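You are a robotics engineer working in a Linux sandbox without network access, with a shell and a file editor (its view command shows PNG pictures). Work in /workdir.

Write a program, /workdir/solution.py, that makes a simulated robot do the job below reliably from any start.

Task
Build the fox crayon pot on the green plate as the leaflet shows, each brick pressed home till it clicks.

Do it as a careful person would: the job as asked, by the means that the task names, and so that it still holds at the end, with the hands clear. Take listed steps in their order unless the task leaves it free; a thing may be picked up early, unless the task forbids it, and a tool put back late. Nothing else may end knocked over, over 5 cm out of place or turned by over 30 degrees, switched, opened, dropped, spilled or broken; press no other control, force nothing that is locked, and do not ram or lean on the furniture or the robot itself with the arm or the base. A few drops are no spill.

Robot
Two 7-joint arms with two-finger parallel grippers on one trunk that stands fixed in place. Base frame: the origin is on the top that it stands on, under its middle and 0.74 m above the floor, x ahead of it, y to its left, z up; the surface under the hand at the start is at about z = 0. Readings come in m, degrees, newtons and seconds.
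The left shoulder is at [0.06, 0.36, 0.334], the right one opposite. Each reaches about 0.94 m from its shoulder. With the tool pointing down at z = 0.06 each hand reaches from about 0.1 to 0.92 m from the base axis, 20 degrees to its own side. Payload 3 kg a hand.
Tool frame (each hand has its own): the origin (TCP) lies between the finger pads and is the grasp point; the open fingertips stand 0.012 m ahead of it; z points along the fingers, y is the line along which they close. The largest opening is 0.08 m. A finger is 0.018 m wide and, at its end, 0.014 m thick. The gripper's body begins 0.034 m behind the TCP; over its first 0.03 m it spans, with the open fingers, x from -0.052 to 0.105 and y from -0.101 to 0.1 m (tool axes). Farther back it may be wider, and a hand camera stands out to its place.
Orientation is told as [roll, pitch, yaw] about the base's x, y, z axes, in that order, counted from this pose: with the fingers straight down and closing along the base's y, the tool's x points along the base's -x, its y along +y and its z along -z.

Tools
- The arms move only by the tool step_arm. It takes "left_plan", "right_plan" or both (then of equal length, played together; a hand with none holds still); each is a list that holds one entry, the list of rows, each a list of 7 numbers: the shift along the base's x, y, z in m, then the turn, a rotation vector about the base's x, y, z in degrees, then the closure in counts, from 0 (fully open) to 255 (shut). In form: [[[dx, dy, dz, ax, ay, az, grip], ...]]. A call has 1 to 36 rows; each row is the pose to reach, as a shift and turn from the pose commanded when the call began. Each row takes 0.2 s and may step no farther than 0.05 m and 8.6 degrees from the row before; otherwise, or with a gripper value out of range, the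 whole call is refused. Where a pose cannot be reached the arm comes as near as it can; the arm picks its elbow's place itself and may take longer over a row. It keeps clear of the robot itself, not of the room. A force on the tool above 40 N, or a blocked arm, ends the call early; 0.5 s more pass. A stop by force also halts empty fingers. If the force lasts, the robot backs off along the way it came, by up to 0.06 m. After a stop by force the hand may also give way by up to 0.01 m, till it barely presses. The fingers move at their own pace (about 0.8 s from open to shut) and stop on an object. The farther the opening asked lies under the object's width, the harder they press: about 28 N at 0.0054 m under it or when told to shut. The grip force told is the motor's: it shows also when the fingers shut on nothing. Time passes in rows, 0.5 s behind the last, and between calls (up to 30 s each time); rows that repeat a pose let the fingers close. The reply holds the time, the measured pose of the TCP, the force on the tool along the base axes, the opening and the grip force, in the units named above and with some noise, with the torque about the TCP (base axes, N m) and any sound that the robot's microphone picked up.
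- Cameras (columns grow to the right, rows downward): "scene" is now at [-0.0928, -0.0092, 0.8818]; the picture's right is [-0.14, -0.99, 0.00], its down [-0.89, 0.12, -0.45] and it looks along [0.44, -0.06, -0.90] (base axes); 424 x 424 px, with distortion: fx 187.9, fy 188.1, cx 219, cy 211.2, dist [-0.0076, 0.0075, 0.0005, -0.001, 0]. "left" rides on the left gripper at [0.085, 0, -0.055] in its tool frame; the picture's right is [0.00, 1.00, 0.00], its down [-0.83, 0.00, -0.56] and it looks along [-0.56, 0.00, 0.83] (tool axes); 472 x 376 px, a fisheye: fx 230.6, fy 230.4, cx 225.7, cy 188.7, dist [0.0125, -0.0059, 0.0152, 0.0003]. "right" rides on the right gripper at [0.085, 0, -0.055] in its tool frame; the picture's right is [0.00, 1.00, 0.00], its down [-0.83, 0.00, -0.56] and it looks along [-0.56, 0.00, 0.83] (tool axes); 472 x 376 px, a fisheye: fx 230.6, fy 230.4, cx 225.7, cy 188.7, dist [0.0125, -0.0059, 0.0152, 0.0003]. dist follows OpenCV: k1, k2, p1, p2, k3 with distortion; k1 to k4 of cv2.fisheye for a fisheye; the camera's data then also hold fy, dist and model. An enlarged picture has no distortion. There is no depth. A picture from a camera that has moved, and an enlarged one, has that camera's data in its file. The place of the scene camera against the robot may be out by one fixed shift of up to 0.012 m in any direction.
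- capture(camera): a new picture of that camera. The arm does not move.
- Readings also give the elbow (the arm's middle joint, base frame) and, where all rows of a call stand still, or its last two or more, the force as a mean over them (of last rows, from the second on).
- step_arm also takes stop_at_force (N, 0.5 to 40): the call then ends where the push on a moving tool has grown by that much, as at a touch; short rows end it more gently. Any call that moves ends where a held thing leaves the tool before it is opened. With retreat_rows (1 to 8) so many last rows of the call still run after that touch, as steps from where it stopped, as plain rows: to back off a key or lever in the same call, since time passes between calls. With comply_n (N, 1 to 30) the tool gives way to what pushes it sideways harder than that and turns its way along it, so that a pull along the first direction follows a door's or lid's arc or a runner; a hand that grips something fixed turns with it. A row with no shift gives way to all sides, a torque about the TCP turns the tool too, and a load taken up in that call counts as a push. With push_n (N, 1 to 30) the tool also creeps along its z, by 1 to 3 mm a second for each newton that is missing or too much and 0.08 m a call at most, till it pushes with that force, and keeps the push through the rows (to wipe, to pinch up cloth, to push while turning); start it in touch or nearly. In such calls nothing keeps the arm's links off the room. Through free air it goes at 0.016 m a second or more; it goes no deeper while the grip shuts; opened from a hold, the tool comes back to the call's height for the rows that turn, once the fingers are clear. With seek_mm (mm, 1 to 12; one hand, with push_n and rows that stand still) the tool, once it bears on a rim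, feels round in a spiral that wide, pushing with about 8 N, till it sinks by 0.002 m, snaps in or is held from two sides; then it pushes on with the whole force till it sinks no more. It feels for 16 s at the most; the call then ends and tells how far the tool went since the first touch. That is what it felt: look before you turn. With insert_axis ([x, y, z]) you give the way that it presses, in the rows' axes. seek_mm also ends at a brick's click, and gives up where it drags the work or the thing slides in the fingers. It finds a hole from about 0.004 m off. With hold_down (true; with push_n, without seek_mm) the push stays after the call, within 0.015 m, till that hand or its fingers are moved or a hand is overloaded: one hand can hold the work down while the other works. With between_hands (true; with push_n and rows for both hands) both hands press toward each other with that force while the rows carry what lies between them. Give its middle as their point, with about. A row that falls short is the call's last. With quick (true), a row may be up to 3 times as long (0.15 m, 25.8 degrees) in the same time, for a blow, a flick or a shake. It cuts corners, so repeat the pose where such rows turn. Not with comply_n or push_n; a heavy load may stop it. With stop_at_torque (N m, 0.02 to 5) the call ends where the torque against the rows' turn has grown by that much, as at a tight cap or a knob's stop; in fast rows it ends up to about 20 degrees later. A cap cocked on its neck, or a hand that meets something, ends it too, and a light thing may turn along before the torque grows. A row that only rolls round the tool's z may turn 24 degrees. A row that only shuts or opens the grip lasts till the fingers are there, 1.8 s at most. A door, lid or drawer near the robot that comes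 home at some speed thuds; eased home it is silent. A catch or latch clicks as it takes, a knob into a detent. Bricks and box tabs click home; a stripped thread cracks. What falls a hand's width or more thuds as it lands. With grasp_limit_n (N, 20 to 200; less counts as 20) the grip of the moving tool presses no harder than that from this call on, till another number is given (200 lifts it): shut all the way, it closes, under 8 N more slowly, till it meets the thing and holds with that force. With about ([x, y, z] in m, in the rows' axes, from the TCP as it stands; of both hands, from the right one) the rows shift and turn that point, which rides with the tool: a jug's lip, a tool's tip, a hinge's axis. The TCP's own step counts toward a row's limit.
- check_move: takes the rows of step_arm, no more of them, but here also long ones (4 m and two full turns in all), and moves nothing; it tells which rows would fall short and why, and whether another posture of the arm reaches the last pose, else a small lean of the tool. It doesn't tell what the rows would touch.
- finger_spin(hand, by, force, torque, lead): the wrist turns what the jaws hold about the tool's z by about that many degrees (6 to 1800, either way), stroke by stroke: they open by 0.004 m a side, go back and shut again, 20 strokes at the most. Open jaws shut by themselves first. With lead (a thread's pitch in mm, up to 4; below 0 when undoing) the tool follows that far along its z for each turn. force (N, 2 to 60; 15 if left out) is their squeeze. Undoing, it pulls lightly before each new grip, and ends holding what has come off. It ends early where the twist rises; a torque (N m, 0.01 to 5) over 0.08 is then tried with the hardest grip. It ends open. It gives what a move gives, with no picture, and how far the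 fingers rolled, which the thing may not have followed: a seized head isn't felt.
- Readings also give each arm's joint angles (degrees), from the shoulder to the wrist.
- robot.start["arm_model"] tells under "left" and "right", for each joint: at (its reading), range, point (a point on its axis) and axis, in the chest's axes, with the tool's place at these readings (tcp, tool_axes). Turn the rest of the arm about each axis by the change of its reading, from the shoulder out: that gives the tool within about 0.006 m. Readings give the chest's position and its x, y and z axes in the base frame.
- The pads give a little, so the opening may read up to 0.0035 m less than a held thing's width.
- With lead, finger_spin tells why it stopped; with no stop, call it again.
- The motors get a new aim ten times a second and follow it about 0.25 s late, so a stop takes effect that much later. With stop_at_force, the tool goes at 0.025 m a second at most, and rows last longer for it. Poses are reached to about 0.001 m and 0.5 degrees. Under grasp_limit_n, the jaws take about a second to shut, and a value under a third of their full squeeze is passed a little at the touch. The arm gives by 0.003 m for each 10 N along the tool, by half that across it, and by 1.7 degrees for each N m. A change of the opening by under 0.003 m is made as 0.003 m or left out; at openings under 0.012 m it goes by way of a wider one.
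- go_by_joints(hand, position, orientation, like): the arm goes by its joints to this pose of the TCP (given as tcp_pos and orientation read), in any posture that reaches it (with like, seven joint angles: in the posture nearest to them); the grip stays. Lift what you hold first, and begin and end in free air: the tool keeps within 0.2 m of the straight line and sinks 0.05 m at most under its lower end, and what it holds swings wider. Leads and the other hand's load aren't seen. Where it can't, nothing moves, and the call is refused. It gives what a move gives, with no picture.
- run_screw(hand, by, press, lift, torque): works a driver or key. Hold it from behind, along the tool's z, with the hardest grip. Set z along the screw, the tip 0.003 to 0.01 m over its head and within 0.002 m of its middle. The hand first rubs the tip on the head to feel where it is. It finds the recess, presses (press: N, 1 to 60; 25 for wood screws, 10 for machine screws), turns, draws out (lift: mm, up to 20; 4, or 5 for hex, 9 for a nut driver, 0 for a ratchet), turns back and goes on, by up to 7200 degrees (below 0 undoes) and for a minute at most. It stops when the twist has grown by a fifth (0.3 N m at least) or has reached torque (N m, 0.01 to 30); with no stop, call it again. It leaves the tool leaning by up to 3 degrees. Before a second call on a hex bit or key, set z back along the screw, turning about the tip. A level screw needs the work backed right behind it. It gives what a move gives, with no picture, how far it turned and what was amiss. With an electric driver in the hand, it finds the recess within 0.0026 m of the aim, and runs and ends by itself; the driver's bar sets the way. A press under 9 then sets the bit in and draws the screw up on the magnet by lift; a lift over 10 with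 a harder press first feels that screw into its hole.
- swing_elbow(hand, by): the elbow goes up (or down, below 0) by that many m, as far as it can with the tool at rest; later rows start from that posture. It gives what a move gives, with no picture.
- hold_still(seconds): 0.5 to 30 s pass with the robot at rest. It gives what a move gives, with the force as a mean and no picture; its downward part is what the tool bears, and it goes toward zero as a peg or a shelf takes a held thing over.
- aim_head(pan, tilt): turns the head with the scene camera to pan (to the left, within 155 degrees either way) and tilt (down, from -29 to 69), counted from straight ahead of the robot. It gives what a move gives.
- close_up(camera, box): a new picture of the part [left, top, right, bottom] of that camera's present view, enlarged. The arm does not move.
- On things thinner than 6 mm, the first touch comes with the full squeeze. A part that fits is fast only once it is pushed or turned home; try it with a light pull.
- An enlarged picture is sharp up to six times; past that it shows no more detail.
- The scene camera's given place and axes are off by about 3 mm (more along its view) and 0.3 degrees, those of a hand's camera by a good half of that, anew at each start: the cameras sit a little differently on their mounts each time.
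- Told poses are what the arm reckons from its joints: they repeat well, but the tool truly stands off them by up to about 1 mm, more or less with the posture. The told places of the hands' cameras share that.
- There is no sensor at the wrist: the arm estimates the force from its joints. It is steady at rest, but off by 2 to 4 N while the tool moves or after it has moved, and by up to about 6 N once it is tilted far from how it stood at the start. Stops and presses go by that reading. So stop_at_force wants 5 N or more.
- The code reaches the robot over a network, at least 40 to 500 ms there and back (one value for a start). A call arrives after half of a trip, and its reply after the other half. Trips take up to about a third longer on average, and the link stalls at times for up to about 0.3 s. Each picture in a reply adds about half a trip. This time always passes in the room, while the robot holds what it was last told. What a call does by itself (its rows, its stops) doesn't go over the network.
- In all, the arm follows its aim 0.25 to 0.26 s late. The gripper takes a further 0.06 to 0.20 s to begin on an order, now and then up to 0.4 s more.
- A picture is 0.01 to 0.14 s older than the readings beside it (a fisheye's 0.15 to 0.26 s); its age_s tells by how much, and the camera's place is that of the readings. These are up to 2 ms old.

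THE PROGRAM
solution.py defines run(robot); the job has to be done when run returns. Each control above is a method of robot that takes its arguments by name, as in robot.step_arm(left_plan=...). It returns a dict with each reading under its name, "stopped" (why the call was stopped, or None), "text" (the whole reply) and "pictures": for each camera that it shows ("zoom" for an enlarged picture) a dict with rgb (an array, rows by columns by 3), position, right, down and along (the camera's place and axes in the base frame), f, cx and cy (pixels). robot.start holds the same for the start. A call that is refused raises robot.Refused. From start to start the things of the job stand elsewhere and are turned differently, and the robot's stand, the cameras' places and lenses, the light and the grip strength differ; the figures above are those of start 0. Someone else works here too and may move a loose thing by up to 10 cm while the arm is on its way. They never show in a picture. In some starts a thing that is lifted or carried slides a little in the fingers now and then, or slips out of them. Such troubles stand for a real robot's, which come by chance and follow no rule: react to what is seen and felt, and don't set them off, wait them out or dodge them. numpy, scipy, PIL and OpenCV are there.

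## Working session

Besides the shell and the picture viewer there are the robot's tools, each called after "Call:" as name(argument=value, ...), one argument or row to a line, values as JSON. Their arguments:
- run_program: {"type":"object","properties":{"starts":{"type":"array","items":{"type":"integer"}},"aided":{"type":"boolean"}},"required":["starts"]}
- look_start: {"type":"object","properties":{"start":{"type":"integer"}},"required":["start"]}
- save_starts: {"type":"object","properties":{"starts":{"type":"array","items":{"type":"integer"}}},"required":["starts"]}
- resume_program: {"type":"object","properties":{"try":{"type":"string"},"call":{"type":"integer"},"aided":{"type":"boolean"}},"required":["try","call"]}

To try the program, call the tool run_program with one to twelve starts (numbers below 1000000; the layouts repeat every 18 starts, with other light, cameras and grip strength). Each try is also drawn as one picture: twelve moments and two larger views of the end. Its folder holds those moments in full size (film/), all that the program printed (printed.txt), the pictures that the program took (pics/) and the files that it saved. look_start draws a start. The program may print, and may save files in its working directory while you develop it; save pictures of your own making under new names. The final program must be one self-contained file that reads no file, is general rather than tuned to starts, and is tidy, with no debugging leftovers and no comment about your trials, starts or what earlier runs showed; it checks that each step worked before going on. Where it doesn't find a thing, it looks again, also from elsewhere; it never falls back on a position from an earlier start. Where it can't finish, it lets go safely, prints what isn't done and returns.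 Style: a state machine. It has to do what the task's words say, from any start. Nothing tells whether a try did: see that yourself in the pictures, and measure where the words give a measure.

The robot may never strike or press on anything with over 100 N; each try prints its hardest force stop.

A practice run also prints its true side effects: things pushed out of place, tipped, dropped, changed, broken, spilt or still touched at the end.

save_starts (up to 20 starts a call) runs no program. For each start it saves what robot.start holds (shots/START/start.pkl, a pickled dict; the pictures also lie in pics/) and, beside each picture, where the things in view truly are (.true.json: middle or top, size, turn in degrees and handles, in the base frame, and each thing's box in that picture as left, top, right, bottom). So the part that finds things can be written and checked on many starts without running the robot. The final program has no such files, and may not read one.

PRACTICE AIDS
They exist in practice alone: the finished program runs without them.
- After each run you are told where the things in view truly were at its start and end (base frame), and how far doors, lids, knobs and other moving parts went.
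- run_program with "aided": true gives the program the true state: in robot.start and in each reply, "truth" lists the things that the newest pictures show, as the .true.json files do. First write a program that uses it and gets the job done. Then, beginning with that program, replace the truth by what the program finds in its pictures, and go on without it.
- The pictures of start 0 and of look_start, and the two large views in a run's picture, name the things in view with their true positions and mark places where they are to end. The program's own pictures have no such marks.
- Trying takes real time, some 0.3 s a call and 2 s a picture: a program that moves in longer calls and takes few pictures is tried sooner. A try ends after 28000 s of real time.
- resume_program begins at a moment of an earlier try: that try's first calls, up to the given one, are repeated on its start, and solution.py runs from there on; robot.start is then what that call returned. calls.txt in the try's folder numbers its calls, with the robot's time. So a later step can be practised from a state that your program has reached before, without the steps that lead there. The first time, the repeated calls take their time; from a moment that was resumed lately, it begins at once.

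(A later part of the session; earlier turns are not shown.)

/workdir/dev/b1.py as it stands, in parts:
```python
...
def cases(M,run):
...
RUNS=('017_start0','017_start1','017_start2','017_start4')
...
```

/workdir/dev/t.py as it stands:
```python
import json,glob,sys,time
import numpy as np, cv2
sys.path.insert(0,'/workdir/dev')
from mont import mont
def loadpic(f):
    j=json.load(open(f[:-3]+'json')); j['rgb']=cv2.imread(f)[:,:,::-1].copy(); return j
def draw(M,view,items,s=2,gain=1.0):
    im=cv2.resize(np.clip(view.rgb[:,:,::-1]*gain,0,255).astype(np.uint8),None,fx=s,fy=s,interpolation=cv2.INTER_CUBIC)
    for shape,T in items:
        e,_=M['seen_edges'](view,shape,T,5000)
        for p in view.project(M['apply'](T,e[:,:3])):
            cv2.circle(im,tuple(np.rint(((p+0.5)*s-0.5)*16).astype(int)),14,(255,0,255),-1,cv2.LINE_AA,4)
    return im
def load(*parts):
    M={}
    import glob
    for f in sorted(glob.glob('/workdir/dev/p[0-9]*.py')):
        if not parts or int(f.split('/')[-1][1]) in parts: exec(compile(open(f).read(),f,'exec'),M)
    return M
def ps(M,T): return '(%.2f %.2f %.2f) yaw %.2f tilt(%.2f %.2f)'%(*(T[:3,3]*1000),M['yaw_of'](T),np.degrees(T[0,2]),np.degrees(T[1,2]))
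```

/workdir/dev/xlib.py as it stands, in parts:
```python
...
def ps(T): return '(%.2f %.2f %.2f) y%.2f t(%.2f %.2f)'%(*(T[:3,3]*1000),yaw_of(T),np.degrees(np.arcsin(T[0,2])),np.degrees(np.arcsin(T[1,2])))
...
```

```bash
cd /workdir/dev && grep -c -E 'LOST|UNSEEN|SILENT|BACK OFF|thud' ../runs/017_start*/log.txt; grep -h -E '^inspect \[\]' ../runs/017_start*/log.txt | wc -l; grep -v '^> ' ../runs/017_start4/log.txt | awk '/DONE step 10.*6, 3/{f=1;next} f' | cut -c1-200; cat > b4.py <<'EOF'
from b1 import *
M=load(1,2,3)
for run in RUNS:
    print(run)
    for c in [c for c in cases(M,run) if c['type']=='survey'][:24]:
        v=M['View'](loadpic(c['f']))
        studs,_=M['find_studs'](v,0.003+0.0192+0.0042)
        gs=M['brick_guesses'](studs)
        big=set().union(*[u for k,f,u in gs if len(u)>2])
        for k,f,u in gs:
            if k=='slope' and not u&big:
                b=M['fit_brick'](v,k,f)
                if b.score>0.45:
                    inner,band=M['body_pixels'](v,b.shape,b.frame)
                    print('   ',c['f'][-12:-9],ps(M,b.frame),'%.2f'%b.score,b.colour,np.round(b.shares[0],2),np.median(v.rgb[inner],0),np.median(v.rgb[band],0))
EOF
python3 b4.py
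```

```text
../runs/017_start0/log.txt:1
../runs/017_start1/log.txt:1
../runs/017_start2/log.txt:0
../runs/017_start4/log.txt:1
0
inspect [('brown', 'slope', '(368.06 343.11 5.53) y0.56 t(-3.78 0.43)', np.float64(0.89))]
grasp left builds brown slope hold (-5.00 0.00 20.20) y0.00 t(0.00 0.00) w 31.7 open 43.7 stretch 0.228 wind 49
   close (367.82 343.22 5.90) y0.28 t(-0.94 0.17) 0.90 [-0.2  0.1  0.4]
   measure 0.89 0.78 rel (-1.67 -0.76 15.02) y0.15 t(0.02 -0.13) held (3.85 0.05 -19.73) y0.05 t(0.11 0.20) work (396.02 -10.42 0.17) y-91.40 t(0.22 -0.19)
   measure 0.90 0.77 rel (0.59 0.24 7.60) y0.24 t(0.38 0.06) held (3.92 0.12 -19.99) y0.12 t(0.46 0.36) work (396.01 -10.54 0.15) y-91.41 t(0.19 -0.19)
       690.1 left [0.3817, 0.0259, 0.0869] miss 2.3 F [-0.5, 2.3, 7.7] w 0.0308   
   measure 0.90 0.78 rel (0.21 0.07 2.70) y0.16 t(-0.50 -0.14) held (4.21 0.06 -19.85) y0.17 t(0.15 0.30) work (396.35 -10.41 0.17) y-91.79 t(0.23 -0.26)
       693.0 left [0.3818, 0.0257, 0.0842] miss 0.3 F [-0.5, 0.6, -2.7] w 0.0308 click  
   measure 0.84 0.81 rel (0.46 0.23 0.38) y0.40 t(-1.55 -0.05) held (4.24 0.08 -49.98) y0.40 t(-1.55 0.24) work (396.70 -9.97 0.07) y-91.81 t(0.18 -0.20)
DONE step 11: brown slope brick at studs (2, 3) clicked 697.1
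inspect [('brown', 'slope', '(377.46 284.51 4.83) y87.43 t(0.17 -0.81)', np.float64(0.86))]
grasp left builds brown slope hold (-5.00 0.00 20.20) y180.00 t(0.00 0.00) w 31.7 open 47.7 stretch 0.261 wind -33
   close (377.64 284.08 5.44) y87.32 t(0.01 -0.39) 0.83 [ 0.2 -0.4  0.6]
   measure 0.77 0.78 rel (0.29 -0.19 34.09) y0.29 t(-0.84 -0.48) held (-5.41 0.07 -19.61) y179.90 t(0.72 0.27) work (396.91 -10.48 0.13) y-92.09 t(0.10 -0.08)
   measure 0.78 0.78 rel (0.08 -0.51 7.97) y-0.08 t(0.05 0.05) held (-5.43 -0.03 -19.36) y-179.84 t(0.74 0.14) work (396.51 -10.03 0.40) y-91.86 t(0.09 -0.20)
   measure 0.76 0.80 rel (-0.17 0.01 2.52) y-0.33 t(-0.04 -0.23) held (-5.72 0.12 -19.22) y179.77 t(0.69 0.39) work (396.62 -9.89 0.28) y-91.99 t(0.06 -0.15)
       721.4 left [0.3791, -0.047, 0.0835] miss 0.1 F [1.0, 1.1, 1.6] w 0.0308 click  
       722.4 left [0.379, -0.047, 0.0836] miss 0.1 F [0.9, 1.7, 0.8] w 0.0308 pop  
   measure 0.79 0.81 rel (0.65 0.08 0.31) y-0.25 t(-0.71 0.22) held (-6.45 -0.18 -48.84) y179.60 t(1.55 0.45) work (396.30 -9.99 0.53) y-91.84 t(0.07 -0.14)
DONE step 11: brown slope brick at studs (6, 3) clicked 725.5
inspect [('white', 'round', '(256.80 -405.91 6.37) y42.61 t(1.04 0.02)', np.float64(0.87))]
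grasp right builds white round hold (2.20 -2.20 22.12) y-45.00 t(10.55 -10.55) w 31.7 open 47.7 stretch 0.196 wind -34
   close (256.80 -404.71 5.99) y42.58 t(-0.51 0.20) 0.87 [-0.   1.2 -0.4]
   measure 0.77 0.76 rel (1.46 0.09 33.11) y-0.18 t(-0.25 -0.01) held (3.20 0.65 -22.23) y45.96 t(-15.22 0.12) work (396.16 -10.56 0.14) y-91.82 t(-0.18 -0.02)
   measure 0.78 0.72 rel (-0.12 -0.38 8.22) y-0.06 t(-0.60 0.34) held (2.86 0.53 -21.68) y46.12 t(-15.81 0.10) work (395.99 -10.40 0.53) y-91.84 t(-0.31 -0.02)
       750.8 right [0.4463, -0.0105, 0.0893] miss 2.4 F [-1.7, 1.7, 8.4] w 0.0312   
   measure 0.81 0.71 rel (0.35 -0.34 2.67) y0.01 t(0.17 -0.36) held (3.27 0.33 -21.92) y46.03 t(-15.55 0.19) work (396.17 -10.66 0.31) y-92.05 t(-0.39 -0.06)
       753.8 right [0.4463, -0.0119, 0.0864] miss 1.1 F [2.0, 2.0, 1.5] w 0.0312 click  
   measure 0.85 0.78 rel (0.08 -0.13 0.14) y0.11 t(-0.13 0.23) held (10.49 0.41 -50.73) y46.08 t(-15.67 0.07) work (395.80 -12.38 0.28) y-92.08 t(-0.22 -0.07)
DONE step 12: white round brick at studs (4, 7) clicked 757.6
017_start0
    028 (231.05 -397.57 5.33) yaw 109.55 tilt(-1.86 2.87) 0.56 orange [0.58 0.   0.03] [98. 66. 56.] [88. 85. 71.]
    028 (236.19 -410.72 7.18) yaw -70.55 tilt(-1.02 0.47) 0.72 orange [0.9 0.  0. ] [121.  57.  28.] [69. 69. 68.]
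    030 (172.85 -169.94 3.42) yaw 168.90 tilt(2.81 -0.84) 0.79 white [0. 0. 0.] [150. 146. 139.] [108.  90.  65.]
    030 (189.59 -173.10 2.49) yaw -10.86 tilt(-0.39 -0.47) 0.65 white [0.   0.   0.02] [117.  99.  74.] [111. 101.  75.]
    031 (172.83 -170.03 3.11) yaw 168.97 tilt(2.61 -0.61) 0.79 white [0. 0. 0.] [132. 128. 121.] [94. 79. 56.]
    031 (189.70 -173.19 2.33) yaw -11.06 tilt(-0.87 -0.31) 0.64 white [0.   0.   0.01] [103.  87.  65.] [99. 90. 67.]
    032 (316.77 -231.45 4.23) yaw 178.81 tilt(-0.50 1.87) 0.72 white [0. 0. 0.] [141. 137. 129.] [78. 80. 84.]
    032 (332.47 -230.89 6.02) yaw -1.16 tilt(-0.31 0.20) 0.61 white [0.  0.  0.1] [79. 81. 85.] [80. 82. 86.]
    032 (317.52 -214.87 5.12) yaw 178.93 tilt(-1.99 1.01) 0.66 white [0. 0. 0.] [142. 138. 129.] [76. 78. 82.]
    032 (332.92 -214.83 4.84) yaw -0.96 tilt(-0.43 0.11) 0.56 white [0.   0.   0.14] [80. 81. 83.] [80. 83. 87.]
    032 (317.63 -198.16 6.43) yaw 179.06 tilt(-1.84 -0.12) 0.88 white [0. 0. 0.] [143.5 140.  132. ] [74. 76. 80.]
    032 (332.48 -198.45 5.95) yaw -1.19 tilt(1.21 -0.23) 0.63 white [0.  0.  0.1] [83. 83. 85.] [81. 83. 87.]
    033 (317.53 -198.27 5.99) yaw 179.19 tilt(-1.38 -0.05) 0.89 white [0. 0. 0.] [143. 139. 131.] [72. 75. 79.]
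    033 (332.97 -198.49 6.17) yaw -0.83 tilt(-0.10 -0.09) 0.65 white [0.  0.  0.1] [82. 82. 84.] [80. 83. 87.]
    046 (255.00 343.26 2.55) yaw 86.81 tilt(-5.23 -1.94) 0.54 blue [0.   0.52 0.41] [ 54.  65. 103.] [122. 130. 140.]
    046 (251.38 328.73 -0.38) yaw -91.60 tilt(0.93 -1.44) 0.54 blue [0.05 0.35 0.38] [ 78.  86. 107.] [136. 136. 141.]
    048 (300.72 254.18 1.44) yaw 164.08 tilt(2.74 -0.86) 0.66 white [0.04 0.   0.24] [90. 80. 78.] [105. 113. 128.]
    048 (316.97 249.40 1.70) yaw -15.80 tilt(0.01 -0.33) 0.85 brown [0.41 0.   0.71] [68. 47. 33.] [105. 113. 128.]
    050 (439.17 291.96 1.59) yaw 103.24 tilt(-0.73 0.16) 0.61 brown [0.3  0.   0.58] [84. 59. 46.] [117. 127. 143.]
    050 (442.72 275.99 2.54) yaw -76.32 tilt(-1.09 0.38) 0.80 brown [0.5  0.   0.92] [81. 56. 41.] [118. 128. 145.]
    055 (304.18 251.80 0.86) yaw 163.86 tilt(-4.35 1.29) 0.64 brown [0.31 0.   0.3 ] [86. 70. 62.] [103. 112. 127.]
    055 (317.98 248.51 4.58) yaw -16.19 tilt(-0.77 0.98) 0.84 brown [0.67 0.   0.78] [75. 49. 33.] [108. 117. 132.]
    056 (251.08 340.54 -2.63) yaw -90.90 tilt(3.60 2.13) 0.54 blue [0.   0.82 0.02] [ 47.  77. 146.] [117. 128. 145.]
    056 (251.97 357.69 -0.31) yaw 87.72 tilt(3.29 -0.19) 0.50 blue [0.   0.38 0.01] [ 97. 108. 141.] [124. 136. 153.]
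    056 (240.47 343.65 24.40) yaw -95.95 tilt(-1.89 2.80) 0.47 blue [0.   0.4  0.01] [112. 122. 153.] [126. 137. 132.]
    057 (452.56 170.88 1.17) yaw -123.69 tilt(-0.71 0.46) 0.83 orange [0.93 0.   0.  ] [135.  67.  26.] [ 95. 102. 114.]
    057 (460.42 184.55 2.58) yaw 56.32 tilt(0.05 1.62) 0.63 orange [0.52 0.   0.  ] [104.  79.  48.] [ 97. 103. 115.]
    057 (440.62 290.33 0.54) yaw 103.47 tilt(-0.02 0.38) 0.63 brown [0.3  0.   0.53] [72. 54. 51.] [100. 109. 123.]
    057 (443.03 275.45 4.95) yaw -76.07 tilt(-0.94 1.68) 0.79 brown [0.34 0.   0.71] [69. 51. 40.] [100. 108. 122.]
    058 (377.80 357.31 2.25) yaw 94.75 tilt(-0.08 2.84) 0.47 brown [0.   0.   0.44] [ 92. 101. 114.] [117. 128. 144.]
    058 (379.57 341.20 3.41) yaw -86.86 tilt(-1.70 3.47) 0.55 brown [0.   0.   0.87] [33. 34. 36.] [114. 124. 140.]
017_start1
    030 (166.20 -236.05 0.43) yaw -150.35 tilt(2.58 1.68) 0.81 white [0. 0. 0.] [138. 124. 109.] [107.  83.  55.]
    030 (182.39 -226.77 1.10) yaw 29.77 tilt(-2.62 -1.15) 0.63 white [0.   0.   0.02] [107.  84.  58.] [114.  89.  59.]
    031 (359.59 -157.20 2.99) yaw -117.45 tilt(-0.33 -0.27) 0.90 white [0. 0. 0.] [137. 123. 107.] [77. 73. 71.]
    031 (367.18 -142.69 3.03) yaw 62.41 tilt(-0.88 -1.23) 0.65 white [0. 0. 0.] [80. 75. 72.] [83. 79. 77.]
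    033 (359.60 -157.25 2.85) yaw -117.41 tilt(-0.27 -0.15) 0.91 white [0. 0. 0.] [140. 126. 109.] [78. 74. 72.]
    033 (366.95 -143.06 1.94) yaw 62.61 tilt(0.06 -0.40) 0.65 white [0. 0. 0.] [80. 75. 72.] [84. 79. 77.]
    039 (407.20 -256.91 -0.97) yaw 138.70 tilt(-1.88 -0.03) 0.55 white [0. 0. 0.] [83. 79. 77.] [81. 77. 75.]
    039 (415.96 -271.11 4.76) yaw -45.59 tilt(1.36 1.72) 0.58 white [0.   0.   0.08] [94. 83. 73.] [82. 78. 77.]
    039 (166.88 -234.64 -0.91) yaw -149.86 tilt(2.26 0.91) 0.77 white [0.   0.   0.02] [142. 128. 114.] [114.  89.  61.]
    039 (181.87 -226.24 -0.87) yaw 29.31 tilt(-0.59 -0.75) 0.55 white [0.   0.   0.02] [116.  92.  65.] [123.  96.  66.]
    045 (236.26 197.17 1.72) yaw -97.46 tilt(-0.82 -3.42) 0.52 orange [0.58 0.   0.22] [104.  72.  43.] [96. 85. 80.]
    045 (238.24 211.91 3.77) yaw 83.02 tilt(-0.27 -1.28) 0.67 orange [0.99 0.   0.  ] [173.  87.  45.] [79. 67. 53.]
    045 (220.25 199.09 -0.58) yaw -95.38 tilt(-1.41 -3.03) 0.52 brown [0.59 0.   0.25] [111.  65.  35.] [95.  80.  54.5]
    045 (222.34 213.92 3.57) yaw 83.70 tilt(-0.78 -1.40) 0.64 orange [1. 0. 0.] [163.  77.  34.] [78. 62. 41.]
    045 (203.87 201.08 1.07) yaw -98.25 tilt(-0.73 -2.81) 0.53 orange [0.6  0.   0.22] [112.  66.  29.] [104.  82.  55.]
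    045 (207.38 215.88 4.90) yaw 81.79 tilt(-1.55 -1.22) 0.68 orange [1. 0. 0.] [154.  71.  25.] [102.  78.  52.]
    047 (236.28 197.32 2.47) yaw -97.44 tilt(-0.68 -3.78) 0.54 orange [0.57 0.   0.21] [120.  81.  49.] [105.  98.  97.]
    047 (238.46 211.84 5.25) yaw 82.30 tilt(-0.12 -1.25) 0.69 orange [0.99 0.   0.  ] [196.  99.  51.] [85. 72. 61.]
    047 (220.55 199.51 1.23) yaw -97.33 tilt(-1.93 -3.98) 0.52 brown [0.58 0.   0.26] [123.  72.  41.] [103.  91.  66.]
    047 (222.65 213.90 5.10) yaw 83.57 tilt(-0.73 -1.53) 0.67 orange [0.99 0.   0.  ] [184.  88.  38.] [82. 66. 47.]
    047 (202.66 201.73 -1.31) yaw -96.78 tilt(1.23 -3.41) 0.55 orange [0.55 0.   0.23] [118.  72.  35.] [116.  93.  64.]
    047 (206.91 216.01 4.39) yaw 82.30 tilt(-0.98 -1.15) 0.71 orange [1. 0. 0.] [171.  79.  28.] [113.  84.  59.]
    048 (266.12 303.75 5.49) yaw -177.80 tilt(1.02 -0.17) 0.73 orange [0.38 0.   0.17] [91. 59. 38.] [112. 112. 115.]
    048 (283.07 302.89 8.06) yaw 2.48 tilt(-1.62 1.35) 0.53 white [0.02 0.   0.22] [108.  96.  87.] [101. 101. 103.]
    050 (455.92 206.84 2.14) yaw 95.87 tilt(-0.53 -0.23) 0.77 orange [0.99 0.   0.  ] [198.  90.  25.] [120. 117. 106.]
    050 (457.96 190.75 1.25) yaw -84.14 tilt(-0.55 0.60) 0.63 orange [0.55 0.   0.17] [131.  90.  40.] [130. 125. 115.]
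    051 (448.14 282.10 2.76) yaw -111.51 tilt(-1.35 -3.04) 0.59 brown [0.36 0.   0.39] [81. 58. 39.] [116. 111. 112.]
    051 (453.10 295.96 5.60) yaw 68.69 tilt(-1.21 -2.44) 0.73 brown [0.65 0.   0.31] [84. 55. 35.] [114. 114. 116.]
    053 (238.30 211.85 6.52) yaw -97.56 tilt(0.80 1.36) 0.80 orange [1. 0. 0.] [148.  65.  20.] [98. 84. 84.]
    053 (240.62 229.60 7.63) yaw 82.75 tilt(0.61 -1.55) 0.64 orange [0.64 0.   0.  ] [125.  73.  23.] [109.  99. 100.]
    053 (223.50 212.57 4.51) yaw -95.67 tilt(-2.28 1.27) 0.67 orange [1. 0. 0.] [143.  62.  18.] [102.  76.  37.]
    053 (224.50 230.47 6.63) yaw 89.98 tilt(-2.13 -2.00) 0.46 orange [0.65 0.   0.  ] [126.  70.  22.] [112.  88.  61.]
    053 (205.80 213.13 1.86) yaw -97.22 tilt(0.17 0.81) 0.74 orange [1. 0. 0.] [137.  60.  16.] [110.  85.  60.]
    053 (208.34 230.41 3.34) yaw 82.31 tilt(-0.11 -0.38) 0.56 orange [0.66 0.   0.01] [125.  67.  21.] [113.  96.  70.]
    053 (265.84 302.61 4.16) yaw -177.04 tilt(0.48 0.68) 0.79 orange [0.78 0.   0.23] [84. 52. 31.] [116. 116. 118.]
    053 (284.35 302.73 3.43) yaw 2.34 tilt(-5.20 0.61) 0.64 orange [0.77 0.   0.12] [75. 48. 31.] [90. 87. 89.]
    055 (266.08 302.90 4.90) yaw -177.15 tilt(0.46 0.82) 0.77 brown [0.76 0.   0.25] [89. 56. 34.] [123. 123. 125.]
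    055 (281.84 302.66 2.67) yaw -1.80 tilt(2.57 -0.12) 0.50 brown [0.39 0.   0.33] [85. 56. 43.] [120. 117. 119.]
    058 (448.39 278.47 1.05) yaw -111.63 tilt(-0.91 -0.92) 0.56 orange [0.5  0.   0.11] [80. 53. 36.] [104. 100. 101.]
    058 (453.60 294.02 3.33) yaw 68.25 tilt(-1.34 -0.42) 0.75 orange [0.77 0.   0.16] [79. 51. 33.] [104. 103. 104.]
017_start2
    032 (164.67 -208.45 -2.11) yaw -168.34 tilt(0.13 0.24) 0.54 blue [0.   0.25 0.44] [39. 44. 50.] [99. 78. 53.]
    034 (316.38 -186.48 6.15) yaw -158.12 tilt(1.76 0.40) 0.81 orange [1. 0. 0.] [141.  61.  19.] [67. 61. 58.]
    034 (332.24 -179.14 8.08) yaw 23.07 tilt(-2.02 -0.89) 0.59 orange [0.45 0.   0.07] [68. 53. 36.] [74. 62. 58.]
    041 (165.76 -205.51 -2.49) yaw -169.94 tilt(0.08 -1.00) 0.60 blue [0.   0.15 0.42] [48. 52. 53.] [108.  85.  57.]
    041 (182.01 -203.13 -1.26) yaw 10.18 tilt(-0.16 -0.91) 0.54 blue [0.   0.09 0.24] [72. 66. 55.] [111.  85.  57.]
    043 (318.32 -184.87 3.30) yaw -157.81 tilt(0.08 -0.37) 0.89 orange [1. 0. 0.] [135.  56.  16.] [65. 59. 56.]
    043 (332.63 -179.46 5.06) yaw 22.48 tilt(0.78 -0.61) 0.66 orange [0.58 0.   0.  ] [88. 53. 26.] [70. 59. 56.]
    050 (396.42 381.57 7.36) yaw 179.86 tilt(-0.28 -0.13) 0.81 orange [0.77 0.   0.25] [72. 46. 28.] [95. 95. 97.]
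    050 (413.09 382.54 5.04) yaw 1.82 tilt(0.61 0.48) 0.66 orange [0.56 0.   0.19] [69. 45. 29.] [80. 77. 77.]
    051 (317.56 257.69 5.52) yaw 178.79 tilt(-0.74 -1.19) 0.92 orange [1. 0. 0.] [151.  68.  19.] [83. 82. 84.]
    051 (333.05 257.28 5.54) yaw -1.20 tilt(0.40 -1.05) 0.68 orange [0.5  0.   0.15] [89. 72. 30.] [92. 91. 93.]
    053 (317.64 257.62 6.73) yaw 178.51 tilt(-1.24 -1.07) 0.85 orange [1. 0. 0.] [156.  70.  20.] [84. 79. 79.]
    053 (333.56 257.24 7.27) yaw -1.11 tilt(-1.28 -1.11) 0.63 orange [0.53 0.   0.14] [92. 73. 30.] [91. 85. 85.]
    053 (319.02 271.19 7.44) yaw 178.73 tilt(-4.10 4.59) 0.77 orange [1. 0. 0.] [157.  70.  22.] [83. 77. 74.]
    053 (333.91 272.51 5.91) yaw -1.67 tilt(-0.84 1.16) 0.58 orange [0.56 0.   0.14] [89. 73. 26.] [89. 79. 79.]
    053 (319.71 289.27 4.80) yaw 179.05 tilt(-4.29 0.64) 0.80 orange [1. 0. 0.] [160.  72.  23.] [83. 79. 80.]
    053 (334.43 289.97 3.53) yaw -0.85 tilt(-0.63 -0.86) 0.61 orange [0.55 0.   0.09] [92.5 75.  30. ] [85. 79. 81.]
    053 (396.37 381.53 7.41) yaw -179.97 tilt(-0.13 -0.14) 0.82 brown [0.77 0.   0.25] [71. 45. 27.] [94. 94. 96.]
    053 (414.62 383.61 2.93) yaw 0.88 tilt(-1.65 -0.03) 0.63 orange [0.48 0.   0.23] [71. 46. 30.] [90. 90. 92.]
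    057 (317.88 287.17 6.17) yaw -91.02 tilt(-0.73 0.76) 0.93 orange [1. 0. 0.] [141.  58.  17.] [85. 81. 83.]
    057 (318.07 303.22 5.99) yaw 89.25 tilt(-0.68 0.43) 0.71 orange [0.63 0.   0.  ] [102.  71.  22.] [90. 87. 89.]
    057 (396.16 380.32 6.87) yaw -178.68 tilt(0.41 0.12) 0.82 orange [0.82 0.   0.15] [70. 44. 28.] [89. 89. 91.]
    057 (413.90 379.51 3.37) yaw 0.82 tilt(-0.82 -0.22) 0.67 orange [0.65 0.   0.09] [65. 42. 28.] [81. 80. 82.]
    057 (387.63 454.06 4.84) yaw -133.02 tilt(1.47 1.14) 0.84 orange [0.4  0.   0.08] [76. 53. 46.] [95. 96. 98.]
    057 (400.37 466.62 2.00) yaw 47.18 tilt(-1.78 -2.40) 0.70 orange [0.44 0.   0.08] [73. 52. 45.] [96. 93. 90.]
    060 (378.15 331.29 4.81) yaw 92.42 tilt(-0.17 0.87) 0.62 orange [0.61 0.   0.  ] [109.  72.  25.] [87. 83. 84.]
    060 (378.65 315.77 5.66) yaw -87.37 tilt(-0.02 0.66) 0.82 orange [0.97 0.   0.  ] [151.  67.  14.] [85. 82. 83.]
    060 (396.32 380.17 6.38) yaw -178.61 tilt(0.55 -0.00) 0.77 orange [0.82 0.   0.15] [72. 45. 29.] [93. 93. 95.]
    060 (413.84 379.30 2.48) yaw 0.79 tilt(-0.09 -0.56) 0.57 orange [0.56 0.   0.11] [72. 46. 31.] [88. 87. 89.]
    060 (387.69 454.18 4.82) yaw -132.92 tilt(1.30 0.78) 0.83 orange [0.41 0.   0.09] [78. 54. 47.] [ 98.  99. 101.]
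    060 (400.27 466.76 2.64) yaw 46.95 tilt(-1.86 -2.52) 0.67 orange [0.44 0.   0.1 ] [75.  53.5 47. ] [100.  99.  99.]
017_start4
    029 (394.77 -227.66 5.41) yaw 178.04 tilt(1.62 0.36) 0.61 white [0. 0. 0.] [81. 78. 77.] [72. 73. 77.]
    029 (411.78 -228.20 5.25) yaw -2.04 tilt(-0.91 0.29) 0.80 white [0. 0. 0.] [122. 117. 110.] [64. 64. 68.]
    030 (317.49 -186.38 3.78) yaw 90.17 tilt(-0.07 2.59) 0.63 white [0. 0. 0.] [85. 87. 92.] [86. 88. 93.]
    030 (317.40 -201.45 4.52) yaw -90.01 tilt(0.09 0.41) 0.93 white [0. 0. 0.] [147. 142. 136.] [82. 84. 89.]
    031 (319.78 -327.92 5.52) yaw -179.11 tilt(-3.54 -0.96) 0.83 orange [1. 0. 0.] [130.  56.  13.] [73. 70. 73.]
    031 (333.33 -327.68 5.59) yaw 1.44 tilt(2.90 -0.84) 0.60 orange [0.55 0.   0.14] [83. 59. 24.] [78. 77. 81.]
    031 (318.62 -312.35 5.76) yaw -178.65 tilt(-1.30 -0.12) 0.76 orange [1. 0. 0.] [130.  56.  13.] [73. 69. 72.]
    031 (332.73 -310.90 7.01) yaw 1.76 tilt(3.12 -0.89) 0.60 orange [0.57 0.   0.14] [86. 59. 23.] [78. 76. 80.]
    031 (318.02 -297.58 3.89) yaw -178.53 tilt(-0.27 0.75) 0.89 orange [1. 0. 0.] [130.  56.  14.] [73. 71. 74.]
    031 (333.44 -297.49 3.21) yaw 1.10 tilt(1.22 0.87) 0.62 orange [0.52 0.   0.1 ] [76. 61. 28.] [77. 77. 82.]
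    031 (319.30 -233.99 2.78) yaw 179.80 tilt(-4.13 0.79) 0.81 white [0. 0. 0.] [131. 127. 121.] [73. 74. 78.]
    031 (333.08 -234.02 3.49) yaw 0.12 tilt(1.57 1.13) 0.61 white [0.   0.   0.13] [76. 77. 81.] [75. 77. 81.]
    031 (319.23 -216.68 3.96) yaw 179.81 tilt(-4.28 -1.34) 0.77 white [0. 0. 0.] [131. 127. 120.] [74. 75. 79.]
    031 (332.72 -216.81 3.34) yaw 0.18 tilt(2.45 -1.39) 0.57 white [0.   0.   0.14] [76. 77. 80.] [76. 77. 81.]
    031 (317.62 -201.64 3.27) yaw -179.64 tilt(0.22 0.65) 0.90 white [0. 0. 0.] [132. 127. 121.] [75. 76. 81.]
    031 (333.83 -201.49 2.93) yaw 0.22 tilt(-0.48 0.39) 0.63 white [0.   0.   0.09] [76. 78. 82.] [77. 78. 82.]
    038 (198.98 -226.38 -3.67) yaw 113.93 tilt(-6.60 -2.62) 0.55 blue [0.   0.71 0.54] [29. 36. 56.] [104.  91.  75.]
    038 (394.58 -226.04 2.63) yaw 178.61 tilt(0.26 -0.41) 0.60 white [0.   0.   0.01] [67. 66. 68.] [68. 68. 71.]
    038 (410.76 -226.93 3.25) yaw -1.57 tilt(-0.72 0.01) 0.79 white [0. 0. 0.] [101.  96.  89.] [57. 58. 61.]
    040 (317.47 -328.02 4.02) yaw -178.84 tilt(-0.30 -0.04) 0.86 orange [0.99 0.   0.  ] [143.  66.  25.] [82. 80. 83.]
    040 (333.00 -327.72 3.79) yaw 1.43 tilt(0.79 0.13) 0.61 orange [0.53 0.   0.13] [84. 72. 34.] [88. 87. 91.]
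    040 (319.26 -310.38 0.51) yaw -178.57 tilt(-5.41 -1.78) 0.79 orange [0.99 0.   0.  ] [150.  70.  29.] [85. 81. 85.]
    040 (332.92 -309.82 0.76) yaw 1.69 tilt(0.77 -1.71) 0.57 orange [0.52 0.   0.12] [86. 74. 36.] [90. 88. 93.]
    040 (318.43 -295.36 1.27) yaw -178.17 tilt(-4.35 0.05) 0.78 orange [0.99 0.   0.  ] [150.  71.  30.] [85. 83. 87.]
    040 (332.12 -296.96 5.66) yaw 1.15 tilt(0.70 1.47) 0.58 orange [0.51 0.   0.07] [88. 78. 42.] [90. 90. 95.]
    040 (410.67 -240.26 1.03) yaw -91.73 tilt(-0.21 -3.93) 0.62 white [0.   0.   0.18] [76. 72. 71.] [80. 81. 85.]
    040 (410.88 -226.53 2.82) yaw 88.38 tilt(-0.51 -0.35) 0.89 white [0.   0.   0.01] [99. 94. 88.] [73. 74. 77.]
    047 (376.67 274.73 -1.94) yaw -92.85 tilt(0.37 -3.90) 0.64 brown [0.16 0.   0.55] [78. 58. 44.] [118. 124. 138.]
    047 (376.70 288.18 3.46) yaw 87.35 tilt(-0.19 -2.53) 0.82 brown [0.37 0.   0.41] [84. 58. 42.] [113. 120. 133.]
    049 (325.75 199.23 3.16) yaw 164.63 tilt(0.39 -0.17) 0.80 orange [0.99 0.   0.03] [197.  98.  40.] [114. 118. 131.]
    049 (340.44 195.18 2.48) yaw -15.08 tilt(2.29 -0.45) 0.61 orange [0.59 0.   0.19] [121.  98.  43.] [119. 124. 137.]
    049 (376.31 273.16 0.09) yaw -92.82 tilt(0.12 -2.16) 0.61 brown [0.17 0.   0.53] [77. 57. 43.] [116. 122. 135.]
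    049 (376.59 287.89 3.78) yaw 87.42 tilt(-0.31 -2.44) 0.80 brown [0.4  0.   0.39] [83. 57. 41.] [111. 117. 130.]
    051 (245.67 177.34 3.37) yaw -118.82 tilt(0.56 0.59) 0.84 orange [0.99 0.   0.  ] [136.  62.  20.] [82. 81. 87.]
    051 (253.61 190.87 1.45) yaw 61.32 tilt(-0.86 -1.37) 0.68 orange [0.63 0.   0.  ] [104.  68.  25.] [85. 80. 85.]
    054 (326.44 196.72 3.12) yaw -104.88 tilt(0.39 0.45) 0.82 orange [0.96 0.   0.  ] [175.  84.  23.] [111. 114. 126.]
    054 (330.68 211.42 1.50) yaw 75.12 tilt(0.32 0.14) 0.63 orange [0.61 0.   0.01] [132.  90.  36.] [116. 120. 133.]
    054 (376.82 269.18 1.95) yaw -92.29 tilt(-0.17 -1.14) 0.65 brown [0.57 0.   0.34] [86. 61. 43.] [111. 117. 130.]
    054 (377.70 284.36 1.15) yaw 87.33 tilt(0.07 -0.32) 0.83 brown [0.77 0.   0.32] [85. 59. 42.] [109. 115. 128.]
    054 (352.58 343.83 0.95) yaw -179.23 tilt(-4.84 -0.50) 0.76 orange [0.39 0.   0.13] [84. 69. 71.] [105. 102. 106.]
    054 (366.54 344.60 6.76) yaw 0.15 tilt(-1.90 0.21) 0.81 brown [0.75 0.   0.62] [77. 51. 33.] [111. 117. 129.]
    056 (378.95 267.74 -1.56) yaw -91.63 tilt(-3.29 -0.89) 0.65 brown [0.61 0.   0.33] [87. 62. 43.] [113. 119. 132.]
    056 (377.67 284.33 1.10) yaw 87.35 tilt(0.22 -0.29) 0.82 brown [0.79 0.   0.3 ] [87. 60. 43.] [111. 117. 130.]
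    056 (316.69 313.49 0.43) yaw -178.68 tilt(-3.34 1.31) 0.84 orange [1. 0. 0.] [195.  94.  25.] [104. 106. 116.]
    056 (330.69 313.44 -1.04) yaw 1.24 tilt(2.22 1.10) 0.62 orange [0.48 0.   0.18] [108.  97.  36.] [104. 106. 116.]
    056 (315.86 331.55 3.69) yaw -178.52 tilt(-3.16 -1.49) 0.80 orange [1. 0. 0.] [198.  95.  27.] [ 98.  97. 105.]
    056 (352.53 343.92 1.47) yaw -179.05 tilt(-4.93 -0.71) 0.74 orange [0.4  0.   0.12] [86. 72. 75.] [107. 105. 113.]
    056 (330.67 331.84 3.76) yaw 1.71 tilt(-0.16 -1.37) 0.58 orange [0.46 0.   0.18] [98. 95. 34.] [100.   94.   76.5]
    056 (366.25 344.28 5.12) yaw -0.05 tilt(-0.38 0.14) 0.83 brown [0.78 0.   0.29] [79. 52. 34.] [112. 118. 130.]
```

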